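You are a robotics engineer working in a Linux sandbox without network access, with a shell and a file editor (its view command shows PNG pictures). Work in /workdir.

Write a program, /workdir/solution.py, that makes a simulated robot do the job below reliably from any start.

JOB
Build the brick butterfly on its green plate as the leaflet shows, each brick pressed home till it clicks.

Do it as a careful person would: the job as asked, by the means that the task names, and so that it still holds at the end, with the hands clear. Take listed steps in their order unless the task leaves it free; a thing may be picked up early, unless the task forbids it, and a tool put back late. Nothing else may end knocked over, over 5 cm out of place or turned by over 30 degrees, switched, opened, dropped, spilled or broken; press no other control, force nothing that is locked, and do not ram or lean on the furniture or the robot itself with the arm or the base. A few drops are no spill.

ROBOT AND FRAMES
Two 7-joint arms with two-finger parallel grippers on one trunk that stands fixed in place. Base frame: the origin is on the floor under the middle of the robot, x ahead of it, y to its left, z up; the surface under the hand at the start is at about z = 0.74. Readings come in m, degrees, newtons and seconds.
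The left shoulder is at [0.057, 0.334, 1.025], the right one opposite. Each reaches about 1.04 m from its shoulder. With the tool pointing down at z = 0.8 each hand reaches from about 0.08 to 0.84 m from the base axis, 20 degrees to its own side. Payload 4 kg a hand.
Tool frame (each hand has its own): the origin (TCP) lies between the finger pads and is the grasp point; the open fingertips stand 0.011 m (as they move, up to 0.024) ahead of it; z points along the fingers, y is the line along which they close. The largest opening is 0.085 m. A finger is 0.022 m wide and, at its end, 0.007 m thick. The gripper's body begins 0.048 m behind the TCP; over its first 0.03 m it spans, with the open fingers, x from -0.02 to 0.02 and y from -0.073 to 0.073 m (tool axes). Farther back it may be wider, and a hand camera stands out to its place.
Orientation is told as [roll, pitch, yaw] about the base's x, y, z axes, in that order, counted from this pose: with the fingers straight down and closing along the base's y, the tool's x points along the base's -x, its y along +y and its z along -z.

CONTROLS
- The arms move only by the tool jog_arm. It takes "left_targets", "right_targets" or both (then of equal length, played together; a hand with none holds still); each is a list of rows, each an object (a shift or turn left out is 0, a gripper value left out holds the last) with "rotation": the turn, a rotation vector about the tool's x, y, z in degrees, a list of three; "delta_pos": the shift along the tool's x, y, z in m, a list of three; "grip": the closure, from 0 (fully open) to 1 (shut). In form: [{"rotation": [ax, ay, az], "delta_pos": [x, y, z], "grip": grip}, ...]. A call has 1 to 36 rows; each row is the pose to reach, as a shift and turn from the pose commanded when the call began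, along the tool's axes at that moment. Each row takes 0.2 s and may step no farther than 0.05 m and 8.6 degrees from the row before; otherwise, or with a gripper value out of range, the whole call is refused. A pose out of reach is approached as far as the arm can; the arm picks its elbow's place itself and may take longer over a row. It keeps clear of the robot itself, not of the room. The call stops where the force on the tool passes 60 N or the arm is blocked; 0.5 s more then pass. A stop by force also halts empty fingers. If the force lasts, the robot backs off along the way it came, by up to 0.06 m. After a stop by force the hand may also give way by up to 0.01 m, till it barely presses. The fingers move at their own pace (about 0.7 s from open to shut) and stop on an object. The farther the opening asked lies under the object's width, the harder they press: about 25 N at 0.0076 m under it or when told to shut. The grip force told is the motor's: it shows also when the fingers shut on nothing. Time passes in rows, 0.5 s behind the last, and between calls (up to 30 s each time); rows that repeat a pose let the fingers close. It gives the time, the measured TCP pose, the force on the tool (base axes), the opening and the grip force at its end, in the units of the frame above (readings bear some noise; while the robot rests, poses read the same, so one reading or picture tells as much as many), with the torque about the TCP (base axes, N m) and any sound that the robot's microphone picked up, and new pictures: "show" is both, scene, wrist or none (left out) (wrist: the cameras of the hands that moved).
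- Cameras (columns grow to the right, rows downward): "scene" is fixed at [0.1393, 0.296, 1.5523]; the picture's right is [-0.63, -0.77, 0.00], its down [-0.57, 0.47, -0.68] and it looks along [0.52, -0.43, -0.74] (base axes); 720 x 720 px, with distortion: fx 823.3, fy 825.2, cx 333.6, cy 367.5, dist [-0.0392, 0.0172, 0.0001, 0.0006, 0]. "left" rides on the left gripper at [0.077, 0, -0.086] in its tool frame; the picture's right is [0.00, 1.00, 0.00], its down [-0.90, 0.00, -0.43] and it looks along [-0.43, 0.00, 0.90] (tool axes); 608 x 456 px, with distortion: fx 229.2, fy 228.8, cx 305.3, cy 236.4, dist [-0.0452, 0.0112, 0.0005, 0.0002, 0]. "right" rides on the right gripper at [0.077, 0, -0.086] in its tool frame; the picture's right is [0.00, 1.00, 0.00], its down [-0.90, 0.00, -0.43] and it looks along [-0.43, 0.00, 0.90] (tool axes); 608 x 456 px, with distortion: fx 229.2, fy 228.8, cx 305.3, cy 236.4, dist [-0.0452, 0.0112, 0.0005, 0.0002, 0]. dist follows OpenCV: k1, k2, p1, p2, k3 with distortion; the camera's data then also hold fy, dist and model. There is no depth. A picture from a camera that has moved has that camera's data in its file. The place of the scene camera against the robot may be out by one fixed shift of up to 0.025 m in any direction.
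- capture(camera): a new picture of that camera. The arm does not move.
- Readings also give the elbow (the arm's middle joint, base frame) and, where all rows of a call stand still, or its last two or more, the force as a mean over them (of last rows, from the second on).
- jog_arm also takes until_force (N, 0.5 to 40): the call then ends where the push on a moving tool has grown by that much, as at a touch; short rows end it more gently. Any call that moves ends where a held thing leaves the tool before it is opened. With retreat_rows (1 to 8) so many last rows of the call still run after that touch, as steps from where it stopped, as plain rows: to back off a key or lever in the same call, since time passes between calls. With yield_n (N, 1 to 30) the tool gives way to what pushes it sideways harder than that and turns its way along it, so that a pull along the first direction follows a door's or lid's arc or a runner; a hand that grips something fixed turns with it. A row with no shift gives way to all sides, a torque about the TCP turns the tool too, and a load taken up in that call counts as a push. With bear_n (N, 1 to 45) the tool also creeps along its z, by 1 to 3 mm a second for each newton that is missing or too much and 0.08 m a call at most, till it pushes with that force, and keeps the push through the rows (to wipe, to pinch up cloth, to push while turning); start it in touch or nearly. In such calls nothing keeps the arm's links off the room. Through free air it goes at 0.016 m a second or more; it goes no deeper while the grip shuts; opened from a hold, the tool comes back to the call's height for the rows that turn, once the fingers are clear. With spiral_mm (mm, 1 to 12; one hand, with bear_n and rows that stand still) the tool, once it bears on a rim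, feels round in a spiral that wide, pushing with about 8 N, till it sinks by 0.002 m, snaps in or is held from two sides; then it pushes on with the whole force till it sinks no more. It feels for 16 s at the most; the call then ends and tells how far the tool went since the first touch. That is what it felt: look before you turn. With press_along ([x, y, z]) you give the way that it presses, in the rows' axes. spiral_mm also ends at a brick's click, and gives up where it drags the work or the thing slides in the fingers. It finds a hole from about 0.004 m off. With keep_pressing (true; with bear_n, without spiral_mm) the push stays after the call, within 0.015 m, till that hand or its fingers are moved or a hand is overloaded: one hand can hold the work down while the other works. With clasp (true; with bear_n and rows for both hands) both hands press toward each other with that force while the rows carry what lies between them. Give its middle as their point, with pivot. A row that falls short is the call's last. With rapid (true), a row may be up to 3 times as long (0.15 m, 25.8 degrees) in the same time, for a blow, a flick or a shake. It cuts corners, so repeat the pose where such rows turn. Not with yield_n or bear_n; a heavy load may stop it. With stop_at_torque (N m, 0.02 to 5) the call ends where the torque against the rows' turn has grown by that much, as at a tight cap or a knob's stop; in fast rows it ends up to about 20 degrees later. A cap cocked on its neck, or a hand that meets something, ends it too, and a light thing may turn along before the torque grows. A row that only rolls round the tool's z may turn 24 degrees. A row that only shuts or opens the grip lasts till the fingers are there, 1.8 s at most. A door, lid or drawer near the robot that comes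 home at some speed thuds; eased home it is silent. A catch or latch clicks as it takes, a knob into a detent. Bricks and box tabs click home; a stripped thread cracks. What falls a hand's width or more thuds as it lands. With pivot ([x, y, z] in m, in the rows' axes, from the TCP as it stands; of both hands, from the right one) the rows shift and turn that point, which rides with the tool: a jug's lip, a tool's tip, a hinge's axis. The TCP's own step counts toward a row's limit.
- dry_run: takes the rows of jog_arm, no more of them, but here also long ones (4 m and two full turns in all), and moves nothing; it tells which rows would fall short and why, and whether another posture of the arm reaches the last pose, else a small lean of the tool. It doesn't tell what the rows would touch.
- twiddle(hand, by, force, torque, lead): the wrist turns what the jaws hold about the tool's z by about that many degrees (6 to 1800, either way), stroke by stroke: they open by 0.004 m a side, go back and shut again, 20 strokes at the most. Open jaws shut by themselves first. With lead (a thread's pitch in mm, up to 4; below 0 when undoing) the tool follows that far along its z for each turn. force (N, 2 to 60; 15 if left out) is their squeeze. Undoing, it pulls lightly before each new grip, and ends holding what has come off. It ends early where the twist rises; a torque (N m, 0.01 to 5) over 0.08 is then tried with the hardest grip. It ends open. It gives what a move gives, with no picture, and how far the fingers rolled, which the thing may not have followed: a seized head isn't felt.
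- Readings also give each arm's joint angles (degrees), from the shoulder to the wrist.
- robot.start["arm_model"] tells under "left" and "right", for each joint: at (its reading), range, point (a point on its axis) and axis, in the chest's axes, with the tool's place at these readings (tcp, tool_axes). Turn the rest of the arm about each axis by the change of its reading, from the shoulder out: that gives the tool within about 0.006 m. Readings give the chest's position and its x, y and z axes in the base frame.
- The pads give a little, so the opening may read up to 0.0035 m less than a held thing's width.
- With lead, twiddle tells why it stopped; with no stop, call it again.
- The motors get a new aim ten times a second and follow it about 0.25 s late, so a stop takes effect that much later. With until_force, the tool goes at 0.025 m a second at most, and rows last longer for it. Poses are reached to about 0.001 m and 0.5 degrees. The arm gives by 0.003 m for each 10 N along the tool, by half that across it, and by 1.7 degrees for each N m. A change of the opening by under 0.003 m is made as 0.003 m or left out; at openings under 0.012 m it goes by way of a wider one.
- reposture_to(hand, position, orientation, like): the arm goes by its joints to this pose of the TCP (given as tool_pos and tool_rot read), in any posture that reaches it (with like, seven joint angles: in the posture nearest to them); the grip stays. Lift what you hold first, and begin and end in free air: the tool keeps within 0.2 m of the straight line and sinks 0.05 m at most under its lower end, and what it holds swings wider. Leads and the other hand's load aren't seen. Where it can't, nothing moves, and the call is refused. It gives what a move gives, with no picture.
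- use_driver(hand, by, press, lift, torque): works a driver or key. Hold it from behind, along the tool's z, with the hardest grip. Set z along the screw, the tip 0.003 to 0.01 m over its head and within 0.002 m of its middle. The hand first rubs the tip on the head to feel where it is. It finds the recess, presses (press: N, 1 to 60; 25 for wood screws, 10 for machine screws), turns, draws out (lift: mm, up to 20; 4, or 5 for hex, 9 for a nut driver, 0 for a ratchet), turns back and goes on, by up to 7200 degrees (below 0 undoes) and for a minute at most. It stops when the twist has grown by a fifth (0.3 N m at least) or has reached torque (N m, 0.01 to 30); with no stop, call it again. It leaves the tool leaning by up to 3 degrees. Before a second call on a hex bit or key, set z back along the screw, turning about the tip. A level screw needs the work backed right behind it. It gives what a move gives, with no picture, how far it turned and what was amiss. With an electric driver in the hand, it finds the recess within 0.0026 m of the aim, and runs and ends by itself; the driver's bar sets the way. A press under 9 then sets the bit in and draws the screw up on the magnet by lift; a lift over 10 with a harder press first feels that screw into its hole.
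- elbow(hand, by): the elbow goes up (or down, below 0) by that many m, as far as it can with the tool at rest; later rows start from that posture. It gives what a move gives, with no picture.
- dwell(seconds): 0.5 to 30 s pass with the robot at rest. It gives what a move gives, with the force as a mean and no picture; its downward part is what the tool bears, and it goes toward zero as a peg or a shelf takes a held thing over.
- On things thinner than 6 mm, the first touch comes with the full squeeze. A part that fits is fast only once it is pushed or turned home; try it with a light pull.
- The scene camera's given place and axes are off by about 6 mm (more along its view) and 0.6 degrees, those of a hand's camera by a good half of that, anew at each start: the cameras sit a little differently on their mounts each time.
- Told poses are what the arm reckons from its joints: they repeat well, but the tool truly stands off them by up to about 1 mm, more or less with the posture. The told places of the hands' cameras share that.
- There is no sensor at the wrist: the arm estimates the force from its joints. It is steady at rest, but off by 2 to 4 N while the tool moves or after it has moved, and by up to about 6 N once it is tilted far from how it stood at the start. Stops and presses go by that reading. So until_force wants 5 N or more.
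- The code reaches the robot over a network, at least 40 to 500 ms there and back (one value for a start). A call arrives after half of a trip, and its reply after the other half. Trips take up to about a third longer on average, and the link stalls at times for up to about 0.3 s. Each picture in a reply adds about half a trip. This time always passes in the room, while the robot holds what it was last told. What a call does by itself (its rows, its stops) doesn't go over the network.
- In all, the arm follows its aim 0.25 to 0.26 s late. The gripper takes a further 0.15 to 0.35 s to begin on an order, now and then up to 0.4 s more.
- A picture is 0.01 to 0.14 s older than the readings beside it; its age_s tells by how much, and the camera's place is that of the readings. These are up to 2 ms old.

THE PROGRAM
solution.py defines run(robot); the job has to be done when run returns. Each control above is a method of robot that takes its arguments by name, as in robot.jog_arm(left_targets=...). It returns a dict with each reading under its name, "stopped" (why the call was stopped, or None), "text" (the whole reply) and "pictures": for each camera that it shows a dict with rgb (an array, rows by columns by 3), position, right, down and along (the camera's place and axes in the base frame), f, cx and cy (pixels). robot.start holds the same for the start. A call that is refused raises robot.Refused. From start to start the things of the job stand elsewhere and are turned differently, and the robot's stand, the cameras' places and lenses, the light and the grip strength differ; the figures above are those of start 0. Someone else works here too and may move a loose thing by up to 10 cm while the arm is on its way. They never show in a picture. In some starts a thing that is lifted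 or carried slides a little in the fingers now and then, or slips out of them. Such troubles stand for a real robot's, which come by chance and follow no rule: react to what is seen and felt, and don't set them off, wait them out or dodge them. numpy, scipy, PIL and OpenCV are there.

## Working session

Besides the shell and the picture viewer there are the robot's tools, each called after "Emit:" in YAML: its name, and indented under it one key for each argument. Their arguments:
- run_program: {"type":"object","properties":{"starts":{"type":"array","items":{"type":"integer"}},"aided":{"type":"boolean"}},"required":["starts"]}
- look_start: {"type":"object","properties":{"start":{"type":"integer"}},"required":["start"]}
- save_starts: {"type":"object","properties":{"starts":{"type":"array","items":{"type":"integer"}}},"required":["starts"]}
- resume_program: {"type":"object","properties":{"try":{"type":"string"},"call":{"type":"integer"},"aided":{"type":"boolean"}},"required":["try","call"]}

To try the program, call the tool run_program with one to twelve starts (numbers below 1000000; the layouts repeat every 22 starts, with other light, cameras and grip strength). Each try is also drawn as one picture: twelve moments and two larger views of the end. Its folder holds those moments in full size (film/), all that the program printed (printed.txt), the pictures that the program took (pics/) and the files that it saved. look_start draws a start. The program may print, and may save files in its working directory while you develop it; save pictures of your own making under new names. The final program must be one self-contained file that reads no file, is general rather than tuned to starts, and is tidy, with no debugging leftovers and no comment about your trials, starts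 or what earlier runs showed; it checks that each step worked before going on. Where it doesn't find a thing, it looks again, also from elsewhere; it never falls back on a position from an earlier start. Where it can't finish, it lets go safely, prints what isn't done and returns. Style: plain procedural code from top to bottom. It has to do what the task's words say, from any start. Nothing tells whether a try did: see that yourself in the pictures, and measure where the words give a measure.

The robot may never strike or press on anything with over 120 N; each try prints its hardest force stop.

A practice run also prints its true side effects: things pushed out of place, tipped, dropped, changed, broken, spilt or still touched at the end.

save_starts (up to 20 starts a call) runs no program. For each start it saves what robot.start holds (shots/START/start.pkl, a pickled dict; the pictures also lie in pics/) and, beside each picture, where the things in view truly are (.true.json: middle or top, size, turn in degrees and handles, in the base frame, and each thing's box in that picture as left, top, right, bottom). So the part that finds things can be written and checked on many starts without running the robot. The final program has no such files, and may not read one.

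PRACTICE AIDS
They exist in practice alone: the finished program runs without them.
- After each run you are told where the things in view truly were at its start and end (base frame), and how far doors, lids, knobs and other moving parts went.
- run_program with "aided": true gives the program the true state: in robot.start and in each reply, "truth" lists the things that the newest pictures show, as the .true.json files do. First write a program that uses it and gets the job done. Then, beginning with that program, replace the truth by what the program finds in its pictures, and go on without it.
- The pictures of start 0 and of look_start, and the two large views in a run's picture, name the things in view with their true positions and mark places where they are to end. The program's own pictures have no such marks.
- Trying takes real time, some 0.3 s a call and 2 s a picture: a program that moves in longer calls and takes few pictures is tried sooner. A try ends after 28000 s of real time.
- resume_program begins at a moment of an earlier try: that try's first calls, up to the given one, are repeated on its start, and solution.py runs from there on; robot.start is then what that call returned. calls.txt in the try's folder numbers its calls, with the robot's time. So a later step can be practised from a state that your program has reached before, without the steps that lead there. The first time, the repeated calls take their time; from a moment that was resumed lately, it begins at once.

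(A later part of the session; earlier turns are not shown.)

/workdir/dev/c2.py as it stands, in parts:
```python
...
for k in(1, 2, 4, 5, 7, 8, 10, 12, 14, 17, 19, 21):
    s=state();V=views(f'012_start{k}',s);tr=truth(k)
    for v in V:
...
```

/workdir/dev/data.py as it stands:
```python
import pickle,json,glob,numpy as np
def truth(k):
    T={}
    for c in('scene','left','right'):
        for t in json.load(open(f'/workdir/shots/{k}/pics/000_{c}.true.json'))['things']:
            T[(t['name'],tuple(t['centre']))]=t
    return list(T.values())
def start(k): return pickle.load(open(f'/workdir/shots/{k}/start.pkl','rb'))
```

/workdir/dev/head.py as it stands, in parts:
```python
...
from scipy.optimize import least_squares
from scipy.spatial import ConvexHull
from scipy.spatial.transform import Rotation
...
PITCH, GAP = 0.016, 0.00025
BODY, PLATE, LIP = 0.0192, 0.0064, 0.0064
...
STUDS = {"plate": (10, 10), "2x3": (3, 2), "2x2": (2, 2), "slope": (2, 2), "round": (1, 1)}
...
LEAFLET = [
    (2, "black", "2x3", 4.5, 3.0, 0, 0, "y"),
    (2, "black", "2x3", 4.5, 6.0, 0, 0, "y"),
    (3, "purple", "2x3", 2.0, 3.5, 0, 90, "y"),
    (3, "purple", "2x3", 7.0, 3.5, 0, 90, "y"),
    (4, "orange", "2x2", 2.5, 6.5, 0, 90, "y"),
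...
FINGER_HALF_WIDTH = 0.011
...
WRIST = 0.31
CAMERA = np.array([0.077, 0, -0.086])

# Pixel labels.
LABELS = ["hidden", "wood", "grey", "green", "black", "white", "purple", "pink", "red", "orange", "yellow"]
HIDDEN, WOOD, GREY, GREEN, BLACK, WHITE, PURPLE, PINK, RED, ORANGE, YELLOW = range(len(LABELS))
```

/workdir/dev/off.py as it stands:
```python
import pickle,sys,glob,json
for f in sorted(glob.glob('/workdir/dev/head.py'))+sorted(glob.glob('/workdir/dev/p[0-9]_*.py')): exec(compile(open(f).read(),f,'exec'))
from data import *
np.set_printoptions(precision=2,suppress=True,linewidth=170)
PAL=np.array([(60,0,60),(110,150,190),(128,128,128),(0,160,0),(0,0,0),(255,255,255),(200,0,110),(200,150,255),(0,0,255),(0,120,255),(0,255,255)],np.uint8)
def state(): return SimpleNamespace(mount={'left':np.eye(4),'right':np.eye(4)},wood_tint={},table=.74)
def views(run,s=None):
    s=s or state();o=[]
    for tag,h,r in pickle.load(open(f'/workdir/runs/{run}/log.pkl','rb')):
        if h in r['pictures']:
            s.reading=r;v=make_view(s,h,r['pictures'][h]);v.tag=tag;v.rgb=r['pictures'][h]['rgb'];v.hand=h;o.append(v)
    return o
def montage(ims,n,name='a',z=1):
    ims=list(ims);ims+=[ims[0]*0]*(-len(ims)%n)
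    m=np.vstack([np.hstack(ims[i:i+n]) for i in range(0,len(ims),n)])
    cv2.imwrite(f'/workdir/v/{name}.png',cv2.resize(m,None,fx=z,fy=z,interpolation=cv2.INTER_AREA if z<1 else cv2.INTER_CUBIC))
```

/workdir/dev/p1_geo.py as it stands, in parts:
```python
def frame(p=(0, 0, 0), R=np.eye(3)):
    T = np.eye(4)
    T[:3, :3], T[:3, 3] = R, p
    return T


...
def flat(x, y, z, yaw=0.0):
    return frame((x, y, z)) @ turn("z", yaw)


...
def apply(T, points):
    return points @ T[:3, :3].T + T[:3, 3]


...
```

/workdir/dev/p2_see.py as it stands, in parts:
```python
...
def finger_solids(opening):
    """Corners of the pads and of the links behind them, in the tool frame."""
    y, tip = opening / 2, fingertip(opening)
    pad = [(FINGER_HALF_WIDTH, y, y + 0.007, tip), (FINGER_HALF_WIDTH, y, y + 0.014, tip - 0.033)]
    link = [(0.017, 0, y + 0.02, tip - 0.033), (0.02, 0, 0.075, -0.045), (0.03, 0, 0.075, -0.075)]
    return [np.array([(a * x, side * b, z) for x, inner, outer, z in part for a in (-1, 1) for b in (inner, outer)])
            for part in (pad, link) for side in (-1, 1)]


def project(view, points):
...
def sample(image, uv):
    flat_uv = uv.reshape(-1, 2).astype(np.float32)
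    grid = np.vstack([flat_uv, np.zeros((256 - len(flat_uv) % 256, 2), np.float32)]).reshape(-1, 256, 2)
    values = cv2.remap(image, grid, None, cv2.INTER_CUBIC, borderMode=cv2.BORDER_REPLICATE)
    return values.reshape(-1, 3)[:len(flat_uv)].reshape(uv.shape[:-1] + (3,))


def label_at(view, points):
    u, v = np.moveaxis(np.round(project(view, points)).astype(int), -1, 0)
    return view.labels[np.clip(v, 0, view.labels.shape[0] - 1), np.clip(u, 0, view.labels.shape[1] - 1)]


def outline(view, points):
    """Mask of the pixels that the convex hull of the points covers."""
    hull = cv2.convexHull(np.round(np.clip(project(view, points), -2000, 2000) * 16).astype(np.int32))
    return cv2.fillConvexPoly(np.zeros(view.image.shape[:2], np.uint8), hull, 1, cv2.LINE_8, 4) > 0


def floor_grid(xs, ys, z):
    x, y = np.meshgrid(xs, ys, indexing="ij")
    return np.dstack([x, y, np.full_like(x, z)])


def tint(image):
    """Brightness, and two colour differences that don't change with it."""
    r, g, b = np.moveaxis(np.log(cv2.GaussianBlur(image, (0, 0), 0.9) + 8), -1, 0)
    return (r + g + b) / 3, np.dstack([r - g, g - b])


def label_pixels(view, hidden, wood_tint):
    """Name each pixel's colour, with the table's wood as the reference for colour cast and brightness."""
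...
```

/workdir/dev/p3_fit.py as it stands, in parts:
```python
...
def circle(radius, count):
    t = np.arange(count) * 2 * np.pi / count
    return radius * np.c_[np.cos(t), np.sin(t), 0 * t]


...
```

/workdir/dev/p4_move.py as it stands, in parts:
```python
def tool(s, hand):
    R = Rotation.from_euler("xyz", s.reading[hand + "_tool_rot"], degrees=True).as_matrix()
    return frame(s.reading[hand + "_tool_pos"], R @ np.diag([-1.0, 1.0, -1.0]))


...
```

View /workdir/v/a.png

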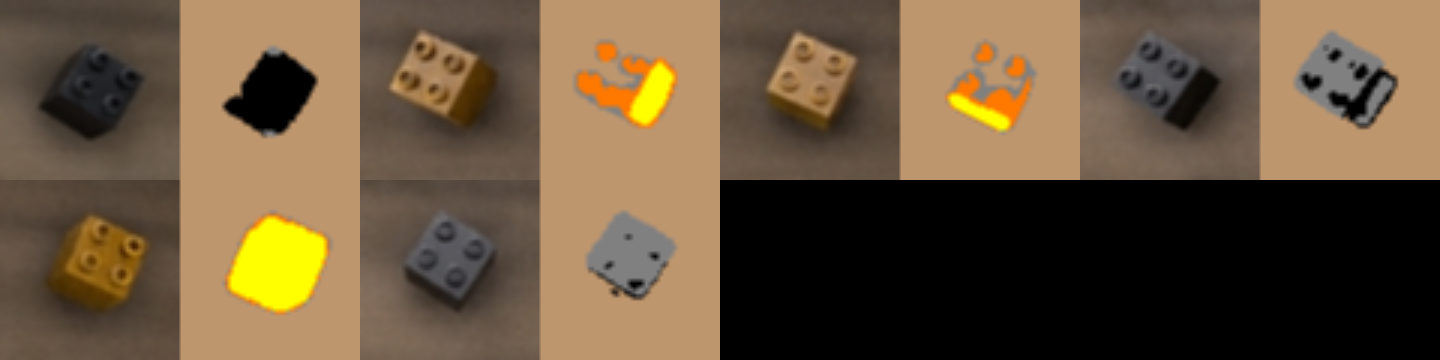

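```bash
cd /workdir/dev && python - <<'E'
import re
h=open('head.py').read()
h=h.replace('''LABELS = ["hidden", "wood", "grey", "green", "black", "white", "purple", "pink", "red", "orange", "yellow"]
HIDDEN, WOOD, GREY, GREEN, BLACK, WHITE, PURPLE, PINK, RED, ORANGE, YELLOW = range(len(LABELS))''','''LABELS = ["hidden", "wood", "grey", "edge", "black", "white", "green", "purple", "pink", "red", "orange", "yellow"]
HIDDEN, WOOD, GREY, EDGE, BLACK, WHITE, GREEN, PURPLE, PINK, RED, ORANGE, YELLOW = range(len(LABELS))''')
h=h.replace("from scipy.spatial import ConvexHull","from scipy.spatial import ConvexHull, cKDTree").replace("CAMERA = np.array([0.077, 0, -0.086])\n","")
open('head.py','w').write(h)
p=open('p2_see.py').read()
p=p[:p.index('def tint(')]+'''def label_pixels(image, hidden, balance):
    """Name each pixel's colour. Hue is taken in linear light, where glare doesn't change it, and brightness is
    measured against the wood nearby."""
    smooth = (cv2.GaussianBlur(image, (0, 0), 0.9) + 8) * balance
    r, g, b = np.moveaxis(smooth ** 2.2, -1, 0)
    hue = np.degrees(np.arctan2(np.sqrt(3) * (g - b), 2 * r - g - b))
    vivid = np.log(smooth.max(-1) / smooth.min(-1))
    light = np.log(smooth).mean(-1)
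    woodlike = (hue > 5) & (hue < 55) & (vivid > 0.13) & (vivid < 0.62) & ~hidden
    weight = woodlike + 1e-6
    light -= cv2.GaussianBlur(light * weight, (0, 0), 25) / cv2.GaussianBlur(weight, (0, 0), 25)
    labels = np.where(woodlike, WOOD, GREY).astype(np.uint8)
    labels[np.hypot(*np.gradient(light)) > 0.04] = EDGE
    labels[(light < np.where(woodlike, -0.8, -0.25)) & (vivid < 0.4)] = BLACK
    labels[(light > 0.38) & (vivid < 0.3)] = WHITE
    labels[(hue > 19) & (hue < 50) & ((vivid > 0.65) | (vivid > 0.38) & (light > 0.4))] = YELLOW
    for label, low, high, least in ((GREEN, 105, 160, 0.2), (PURPLE, -118, -80, 0.3), (PINK, -45, -8, 0.25),
                                    (RED, -8, 5, 0.6), (ORANGE, 5, 19, 0.48)):
        labels[(hue > low) & (hue <= high) & (vivid > least)] = label
    labels[hidden] = HIDDEN
    return labels


def make_view(s, hand, picture):
    axes = Rotation.from_matrix(np.array([picture["right"], picture["down"], picture["along"]]).T).as_matrix()
    view = SimpleNamespace(T=frame(picture["position"], axes) @ s.mount[hand], tool=tool(s, hand),
                           focal=np.array([picture["f"], picture["fy"]]), dist=picture["dist"],
                           centre=np.array([picture["cx"], picture["cy"]]),
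                           image=cv2.GaussianBlur(picture["rgb"].astype(np.float32), (0, 0), 0.6))
    fingers = [outline(view, apply(view.tool, part)) for part in finger_solids(s.reading[hand + "_width"])]
    hidden = ndimage.binary_dilation(np.any(fingers, 0), iterations=5)
    hidden[:2], hidden[-2:], hidden[:, :2], hidden[:, -2:] = True, True, True, True
    if hand not in s.balance:
        x, y = view.T[:2, 3]
        below = floor_grid(x + np.arange(0, 0.2, 0.004), y + np.arange(-0.2, 0.2, 0.004), s.table).reshape(-1, 3)
        colours = np.log(sample(view.image, project(view, below)).clip(0) + 8)
        s.balance[hand] = np.exp(WOOD_TINT - np.median(colours - colours[:, 1:2], 0))
    view.labels = label_pixels(view.image, hidden, s.balance[hand])
    return view
'''
p=p.replace("pad = [(FINGER_HALF_WIDTH, y, y + 0.007, tip), (FINGER_HALF_WIDTH, y, y + 0.014, tip - 0.033)]","pad = [(FINGER_HALF_WIDTH, y, y + 0.007, tip), (FINGER_HALF_WIDTH, y, y + 0.016, tip - 0.033)]").replace("(0.017, 0, y + 0.02, tip - 0.033)","(0.019, 0, y + 0.024, tip - 0.033)")
open('p2_see.py','w').write(p)
open('head.py','a').write("WOOD_TINT = np.array([0.15, 0, -0.19])\n")
o=open('off.py').read().replace("(128,128,128),(0,160,0),(0,0,0),(255,255,255),","(128,128,128),(255,200,0),(0,0,0),(255,255,255),(0,160,0),").replace("wood_tint={}","balance={}")
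open('off.py','w').write(o)
E
cat > p5_survey.py <<'E'
def patches(mask, bridge=1):
    numbers, count = ndimage.label(ndimage.binary_dilation(mask, iterations=bridge))
    numbers[~mask] = 0
    return [np.nonzero(numbers == k + 1) for k in range(count)]


def filled(mask, cells):
    """The convex hull of the cells, as a mask of that shape."""
    hull = cv2.convexHull(np.int32(np.c_[cells[1], cells[0]]))
    return cv2.fillConvexPoly(np.zeros(mask.shape, np.uint8), hull, 1) > 0


def map_table(s, views):
    """Find the table's front edge, the leaflet, and roughly the plate, in a plan pieced together from the pictures."""
    grid = floor_grid(np.arange(0.4, 1.06, CELL), np.arange(-0.85, 0.6, CELL), s.table + PLATE)
    layers = np.array([label_at(view, grid) for view in views])
    slant = np.array([norm(grid[..., :2] - view.T[:2, 3], axis=-1) for view in views])
    labels = np.take_along_axis(layers, (slant + (layers == HIDDEN)).argmin(0)[None], 0)[0]
    middle = labels[:, np.abs(grid[0, :, 1]) < 0.3]
    s.front = grid[np.argmax((middle == WOOD).sum(1) > 0.4 * middle.shape[1]), 0, 0]
    busy = ndimage.binary_closing(labels > GREY, np.ones((3, 3)), iterations=5)
    busy = ndimage.binary_opening(busy, np.ones((3, 3)), iterations=3)
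    far = [cells for cells in patches(busy) if grid[cells][:, 0].max() > 1.0]
    sheet = filled(busy, max(far, key=lambda cells: np.sum(labels[cells] == GREEN))) if far else busy & False
    s.sheet = grid[sheet][:, :2]
    green = patches((labels == GREEN) & ~sheet & (grid[..., 0] > s.front), 2)
    square = [cells for cells in green if 0.008 < len(cells[0]) * CELL ** 2 < 0.032]
    s.dbg_labels = labels  #dbg
    return grid[max(square, key=lambda cells: len(cells[0]))].mean(0)[:2] if square else None


def colour_patches(s, view, colour, centre, radius):
    """Brick-sized patches of a colour around a place, as points at half a brick's height."""
    span = np.arange(-radius, radius, CELL)
    grid = floor_grid(centre[0] + span, centre[1] + span, s.table + 0.012)
    least, most = (0.5e-4, 7e-4) if colour in (RED, WHITE) else (2.5e-4, 50e-4)
    mask = ndimage.binary_opening(label_at(view, grid) == colour, np.ones((2, 2)))
    return [grid[cells] for cells in patches(mask) if least < len(cells[0]) * CELL ** 2 < most]


def middle_of(points):
    return (points.min(0) + points.max(0)) / 2


def find_bricks(s, views):
    """Loose bricks on the table, each from the picture that shows it most nearly from above."""
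    found, bricks = [], []
    taken = cKDTree(np.vstack([s.sheet, footprint("plate", s.plate)]))
    for view in views:
        for colour in (BLACK, WHITE, PURPLE, PINK, RED, ORANGE, YELLOW):
            for points in colour_patches(s, view, colour, view.T[:2, 3], 0.3):
                middle = middle_of(points)
                slant = norm(middle[:2] - view.T[:2, 3])
                ring = label_at(view, middle + circle(norm(points - middle, axis=1).max() + 0.01, 40))
                if (slant < 0.27 and s.front < middle[0] < 1.0 and np.mean(ring == WOOD) > 0.35
                        and taken.query(middle[:2])[0] > 0.008):
                    small = len(points) * CELL ** 2 < (1.5e-4 if colour in (RED, WHITE) else 7e-4)
                    found.append((slant + 0.3 * small + 0.3 * np.mean(ring == HIDDEN) + (colour == WHITE), colour, points))
    for _, colour, points in sorted(found, key=lambda item: item[0]):
        at = middle_of(points)[:2]
        if all(norm(at - other.at) > 0.022 and norm(points[:, :2] - other.at, axis=1).min() > 0.006 for other in bricks):
            bricks.append(SimpleNamespace(colour=colour, kind=None, T=None, at=at, cells=points[:, :2]))
    return bricks


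def footprint(kind, T):
    """Points spread over the ground that a part covers."""
    a, b = (np.linspace(-1, 1, 4 * n + 1) * (n * PITCH / 2 - GAP) for n in STUDS[kind])
    return apply(T, floor_grid(a, b, 0).reshape(-1, 3))[:, :2]
E
echo 'CELL = 0.002' >> head.py
cat > t4.py <<'E'
from off import *
import time,collections
ims=[]
for k in(1, 2, 4, 5, 7, 8, 10, 12, 14, 17, 19, 21):
    s=state();V=views(f'012_start{k}',s);t=time.time()
    c=map_table(s,V);P=[t for t in truth(k) if 'plate' in t['name']][0];s.plate=flat(*P['centre'][:2],.74,P['yaw'])
    sp=find_bricks(s,V)
    im=PAL[s.dbg_labels][::-1,::-1].copy()
    px=lambda p:(int((.6-p[1])/.002),int((1.06-p[0])/.002))
    for p in sp: cv2.circle(im,px(p.at),17,PAL[p.colour].tolist(),2)
    cv2.polylines(im,[cv2.convexHull(np.array([px(p) for p in s.sheet]))],True,(0,0,255),1)
    cnt=collections.Counter(LABELS[p.colour] for p in sp);want=collections.Counter(l[1] for l in LEAFLET)
    err=max(min(norm(p.at-t['centre'][:2]) for p in sp if LABELS[p.colour]==t['name'].split()[0]) for t in truth(k) if 'brick' in t['name'])
    print(k,'missing',dict(want-cnt),'extra',dict(cnt-want),'front %.3f'%s.front,'plate err',(c-P['centre'][:2])*1000,'max err %.1f'%(err*1000),'t %.1f'%(time.time()-t))
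    cv2.putText(im,str(k),(5,20),0,.7,(0,255,255),2);ims.append(im)
montage(ims,3,z=.85)
E
python t4.py
```

```text
1 missing {} extra {'black': 1} front 0.494 plate err [-0.37 -2.53] max err 6.4 t 1.2
2 missing {} extra {'black': 1, 'red': 1} front 0.504 plate err [2.93 0.95] max err 5.9 t 1.3
4 missing {} extra {} front 0.498 plate err [0.55 4.02] max err 6.7 t 1.3
5 missing {'black': 1} extra {} front 0.506 plate err [ 2.83 -0.54] max err 269.7 t 1.4
7 missing {} extra {} front 0.496 plate err [ 2.31 -2.47] max err 16.1 t 1.3
8 missing {} extra {} front 0.498 plate err [1.49 0.49] max err 6.8 t 0.9
10 missing {'black': 1} extra {} front 0.498 plate err [-3.08  1.58] max err 316.8 t 0.9
12 missing {} extra {} front 0.502 plate err [4.38 1.45] max err 7.3 t 1.0
14 missing {} extra {'white': 3} front 0.502 plate err [5.4  0.67] max err 9.9 t 1.0
17 missing {} extra {'black': 2} front 0.496 plate err [-0.64 -1.83] max err 5.7 t 1.7
19 missing {} extra {} front 0.496 plate err [-0.44  1.59] max err 7.1 t 1.0
21 missing {'orange': 1} extra {'black': 2} front 0.496 plate err [-3.15 -2.6 ] max err 226.9 t 0.9
```

View /workdir/v/a.png

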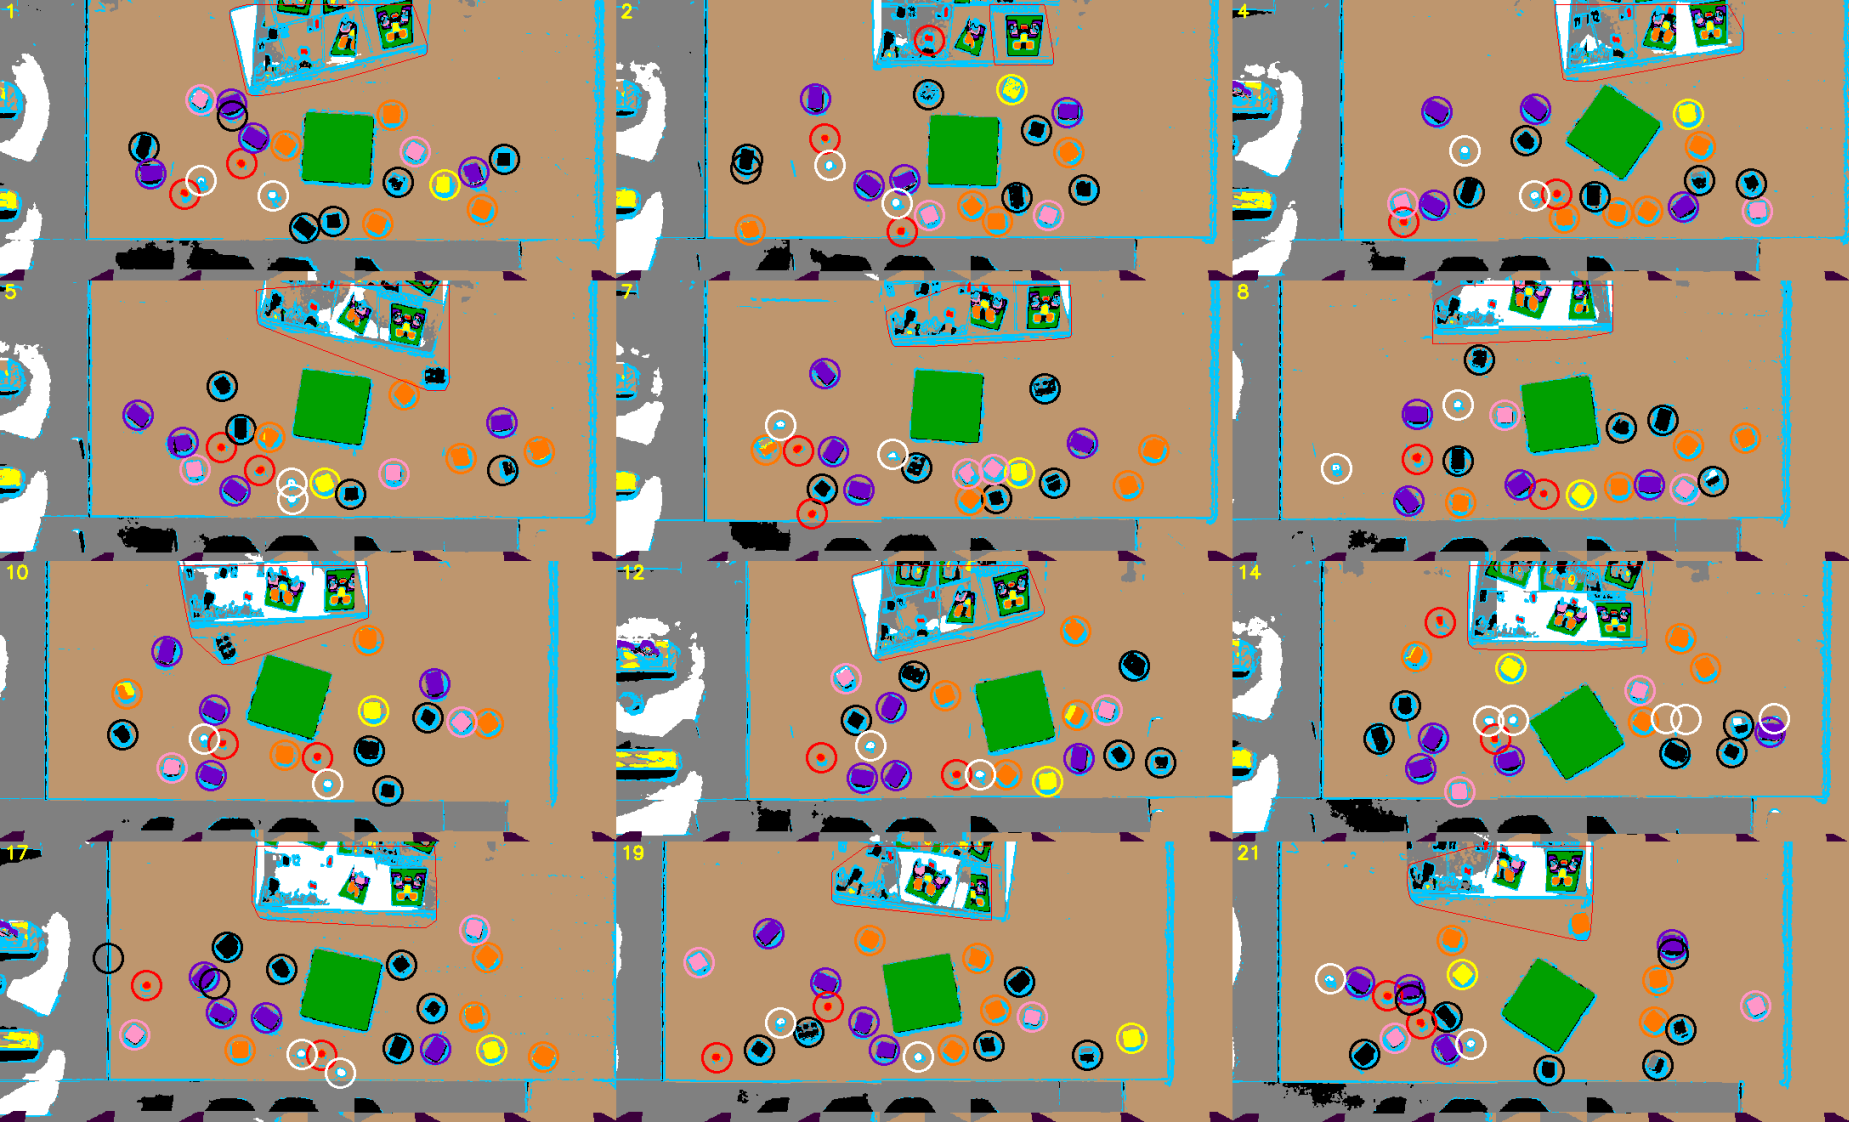

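```bash
cd /workdir/dev && python - <<'E'
p=open('p5_survey.py').read()
a=p.index("    busy = ndimage.binary_closing");b=p.index("    green = patches((labels")
p=p[:a]+'''    printed = (labels == GREEN) & (grid[..., 0] > 0.9) & (np.abs(grid[..., 1]) < 0.45)
    sheet = np.zeros_like(printed)
    for cells in patches(labels > GREY, 2) if printed.any() else []:
        x, y = grid[cells][:, :2].T
        if len(x) > 30 and x.max() > 0.98 and x.min() > 0.75 and abs(y.mean() - np.median(grid[printed][:, 1])) < 0.36:
            sheet[cells] = True
    sheet = filled(sheet) if sheet.any() else sheet
    s.sheet = grid[sheet][:, :2]
'''+p[b:]
p=p.replace('''def filled(mask, cells):
    """The convex hull of the cells, as a mask of that shape."""
    hull = cv2.convexHull(np.int32(np.c_[cells[1], cells[0]]))''','''def filled(mask):
    hull = cv2.convexHull(cv2.findNonZero(np.uint8(mask)))''')
p=p.replace("norm(at - other.at) > 0.022 and norm(points[:, :2] - other.at, axis=1).min() > 0.006 for other in bricks","norm(other.cells - at, axis=1).min() > 0.012 and norm(points[:, :2] - other.at, axis=1).min() > 0.006\n               for other in bricks")
p=p.replace("(colour == WHITE), colour","(colour == WHITE) + 0.1 * (colour in (BLACK, YELLOW)), colour")
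open('p5_survey.py','w').write(p)
p=open('p2_see.py').read()
p=p.replace("iterations=5)","iterations=4 if hand in s.calibrated else 10)")
open('p2_see.py','w').write(p)
o=open('off.py').read().replace("balance={}","balance={},calibrated=[]");open('off.py','w').write(o)
E
python t4.py
```

```text
1 missing {} extra {} front 0.494 plate err [-0.33 -2.58] max err 6.4 t 1.4
2 missing {} extra {} front 0.504 plate err [2.92 0.94] max err 5.9 t 1.2
4 missing {} extra {} front 0.498 plate err [0.56 4.03] max err 6.7 t 1.2
5 missing {'black': 1} extra {} front 0.506 plate err [ 2.7  -0.62] max err 269.7 t 1.2
7 missing {} extra {} front 0.496 plate err [ 2.31 -2.47] max err 16.1 t 0.8
8 missing {} extra {} front 0.498 plate err [1.42 0.41] max err 6.8 t 1.1
10 missing {} extra {} front 0.498 plate err [-3.38  1.49] max err 8.6 t 1.0
12 missing {} extra {} front 0.502 plate err [4.26 1.3 ] max err 7.3 t 1.5
14 missing {} extra {} front 0.502 plate err [5.4  0.81] max err 9.9 t 1.5
17 missing {} extra {'black': 1} front 0.496 plate err [-0.74 -1.75] max err 5.7 t 1.5
19 missing {} extra {} front 0.496 plate err [-0.43  1.63] max err 7.1 t 1.4
21 missing {'orange': 1} extra {} front 0.496 plate err [-3.2  -2.58] max err 226.9 t 1.3
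```

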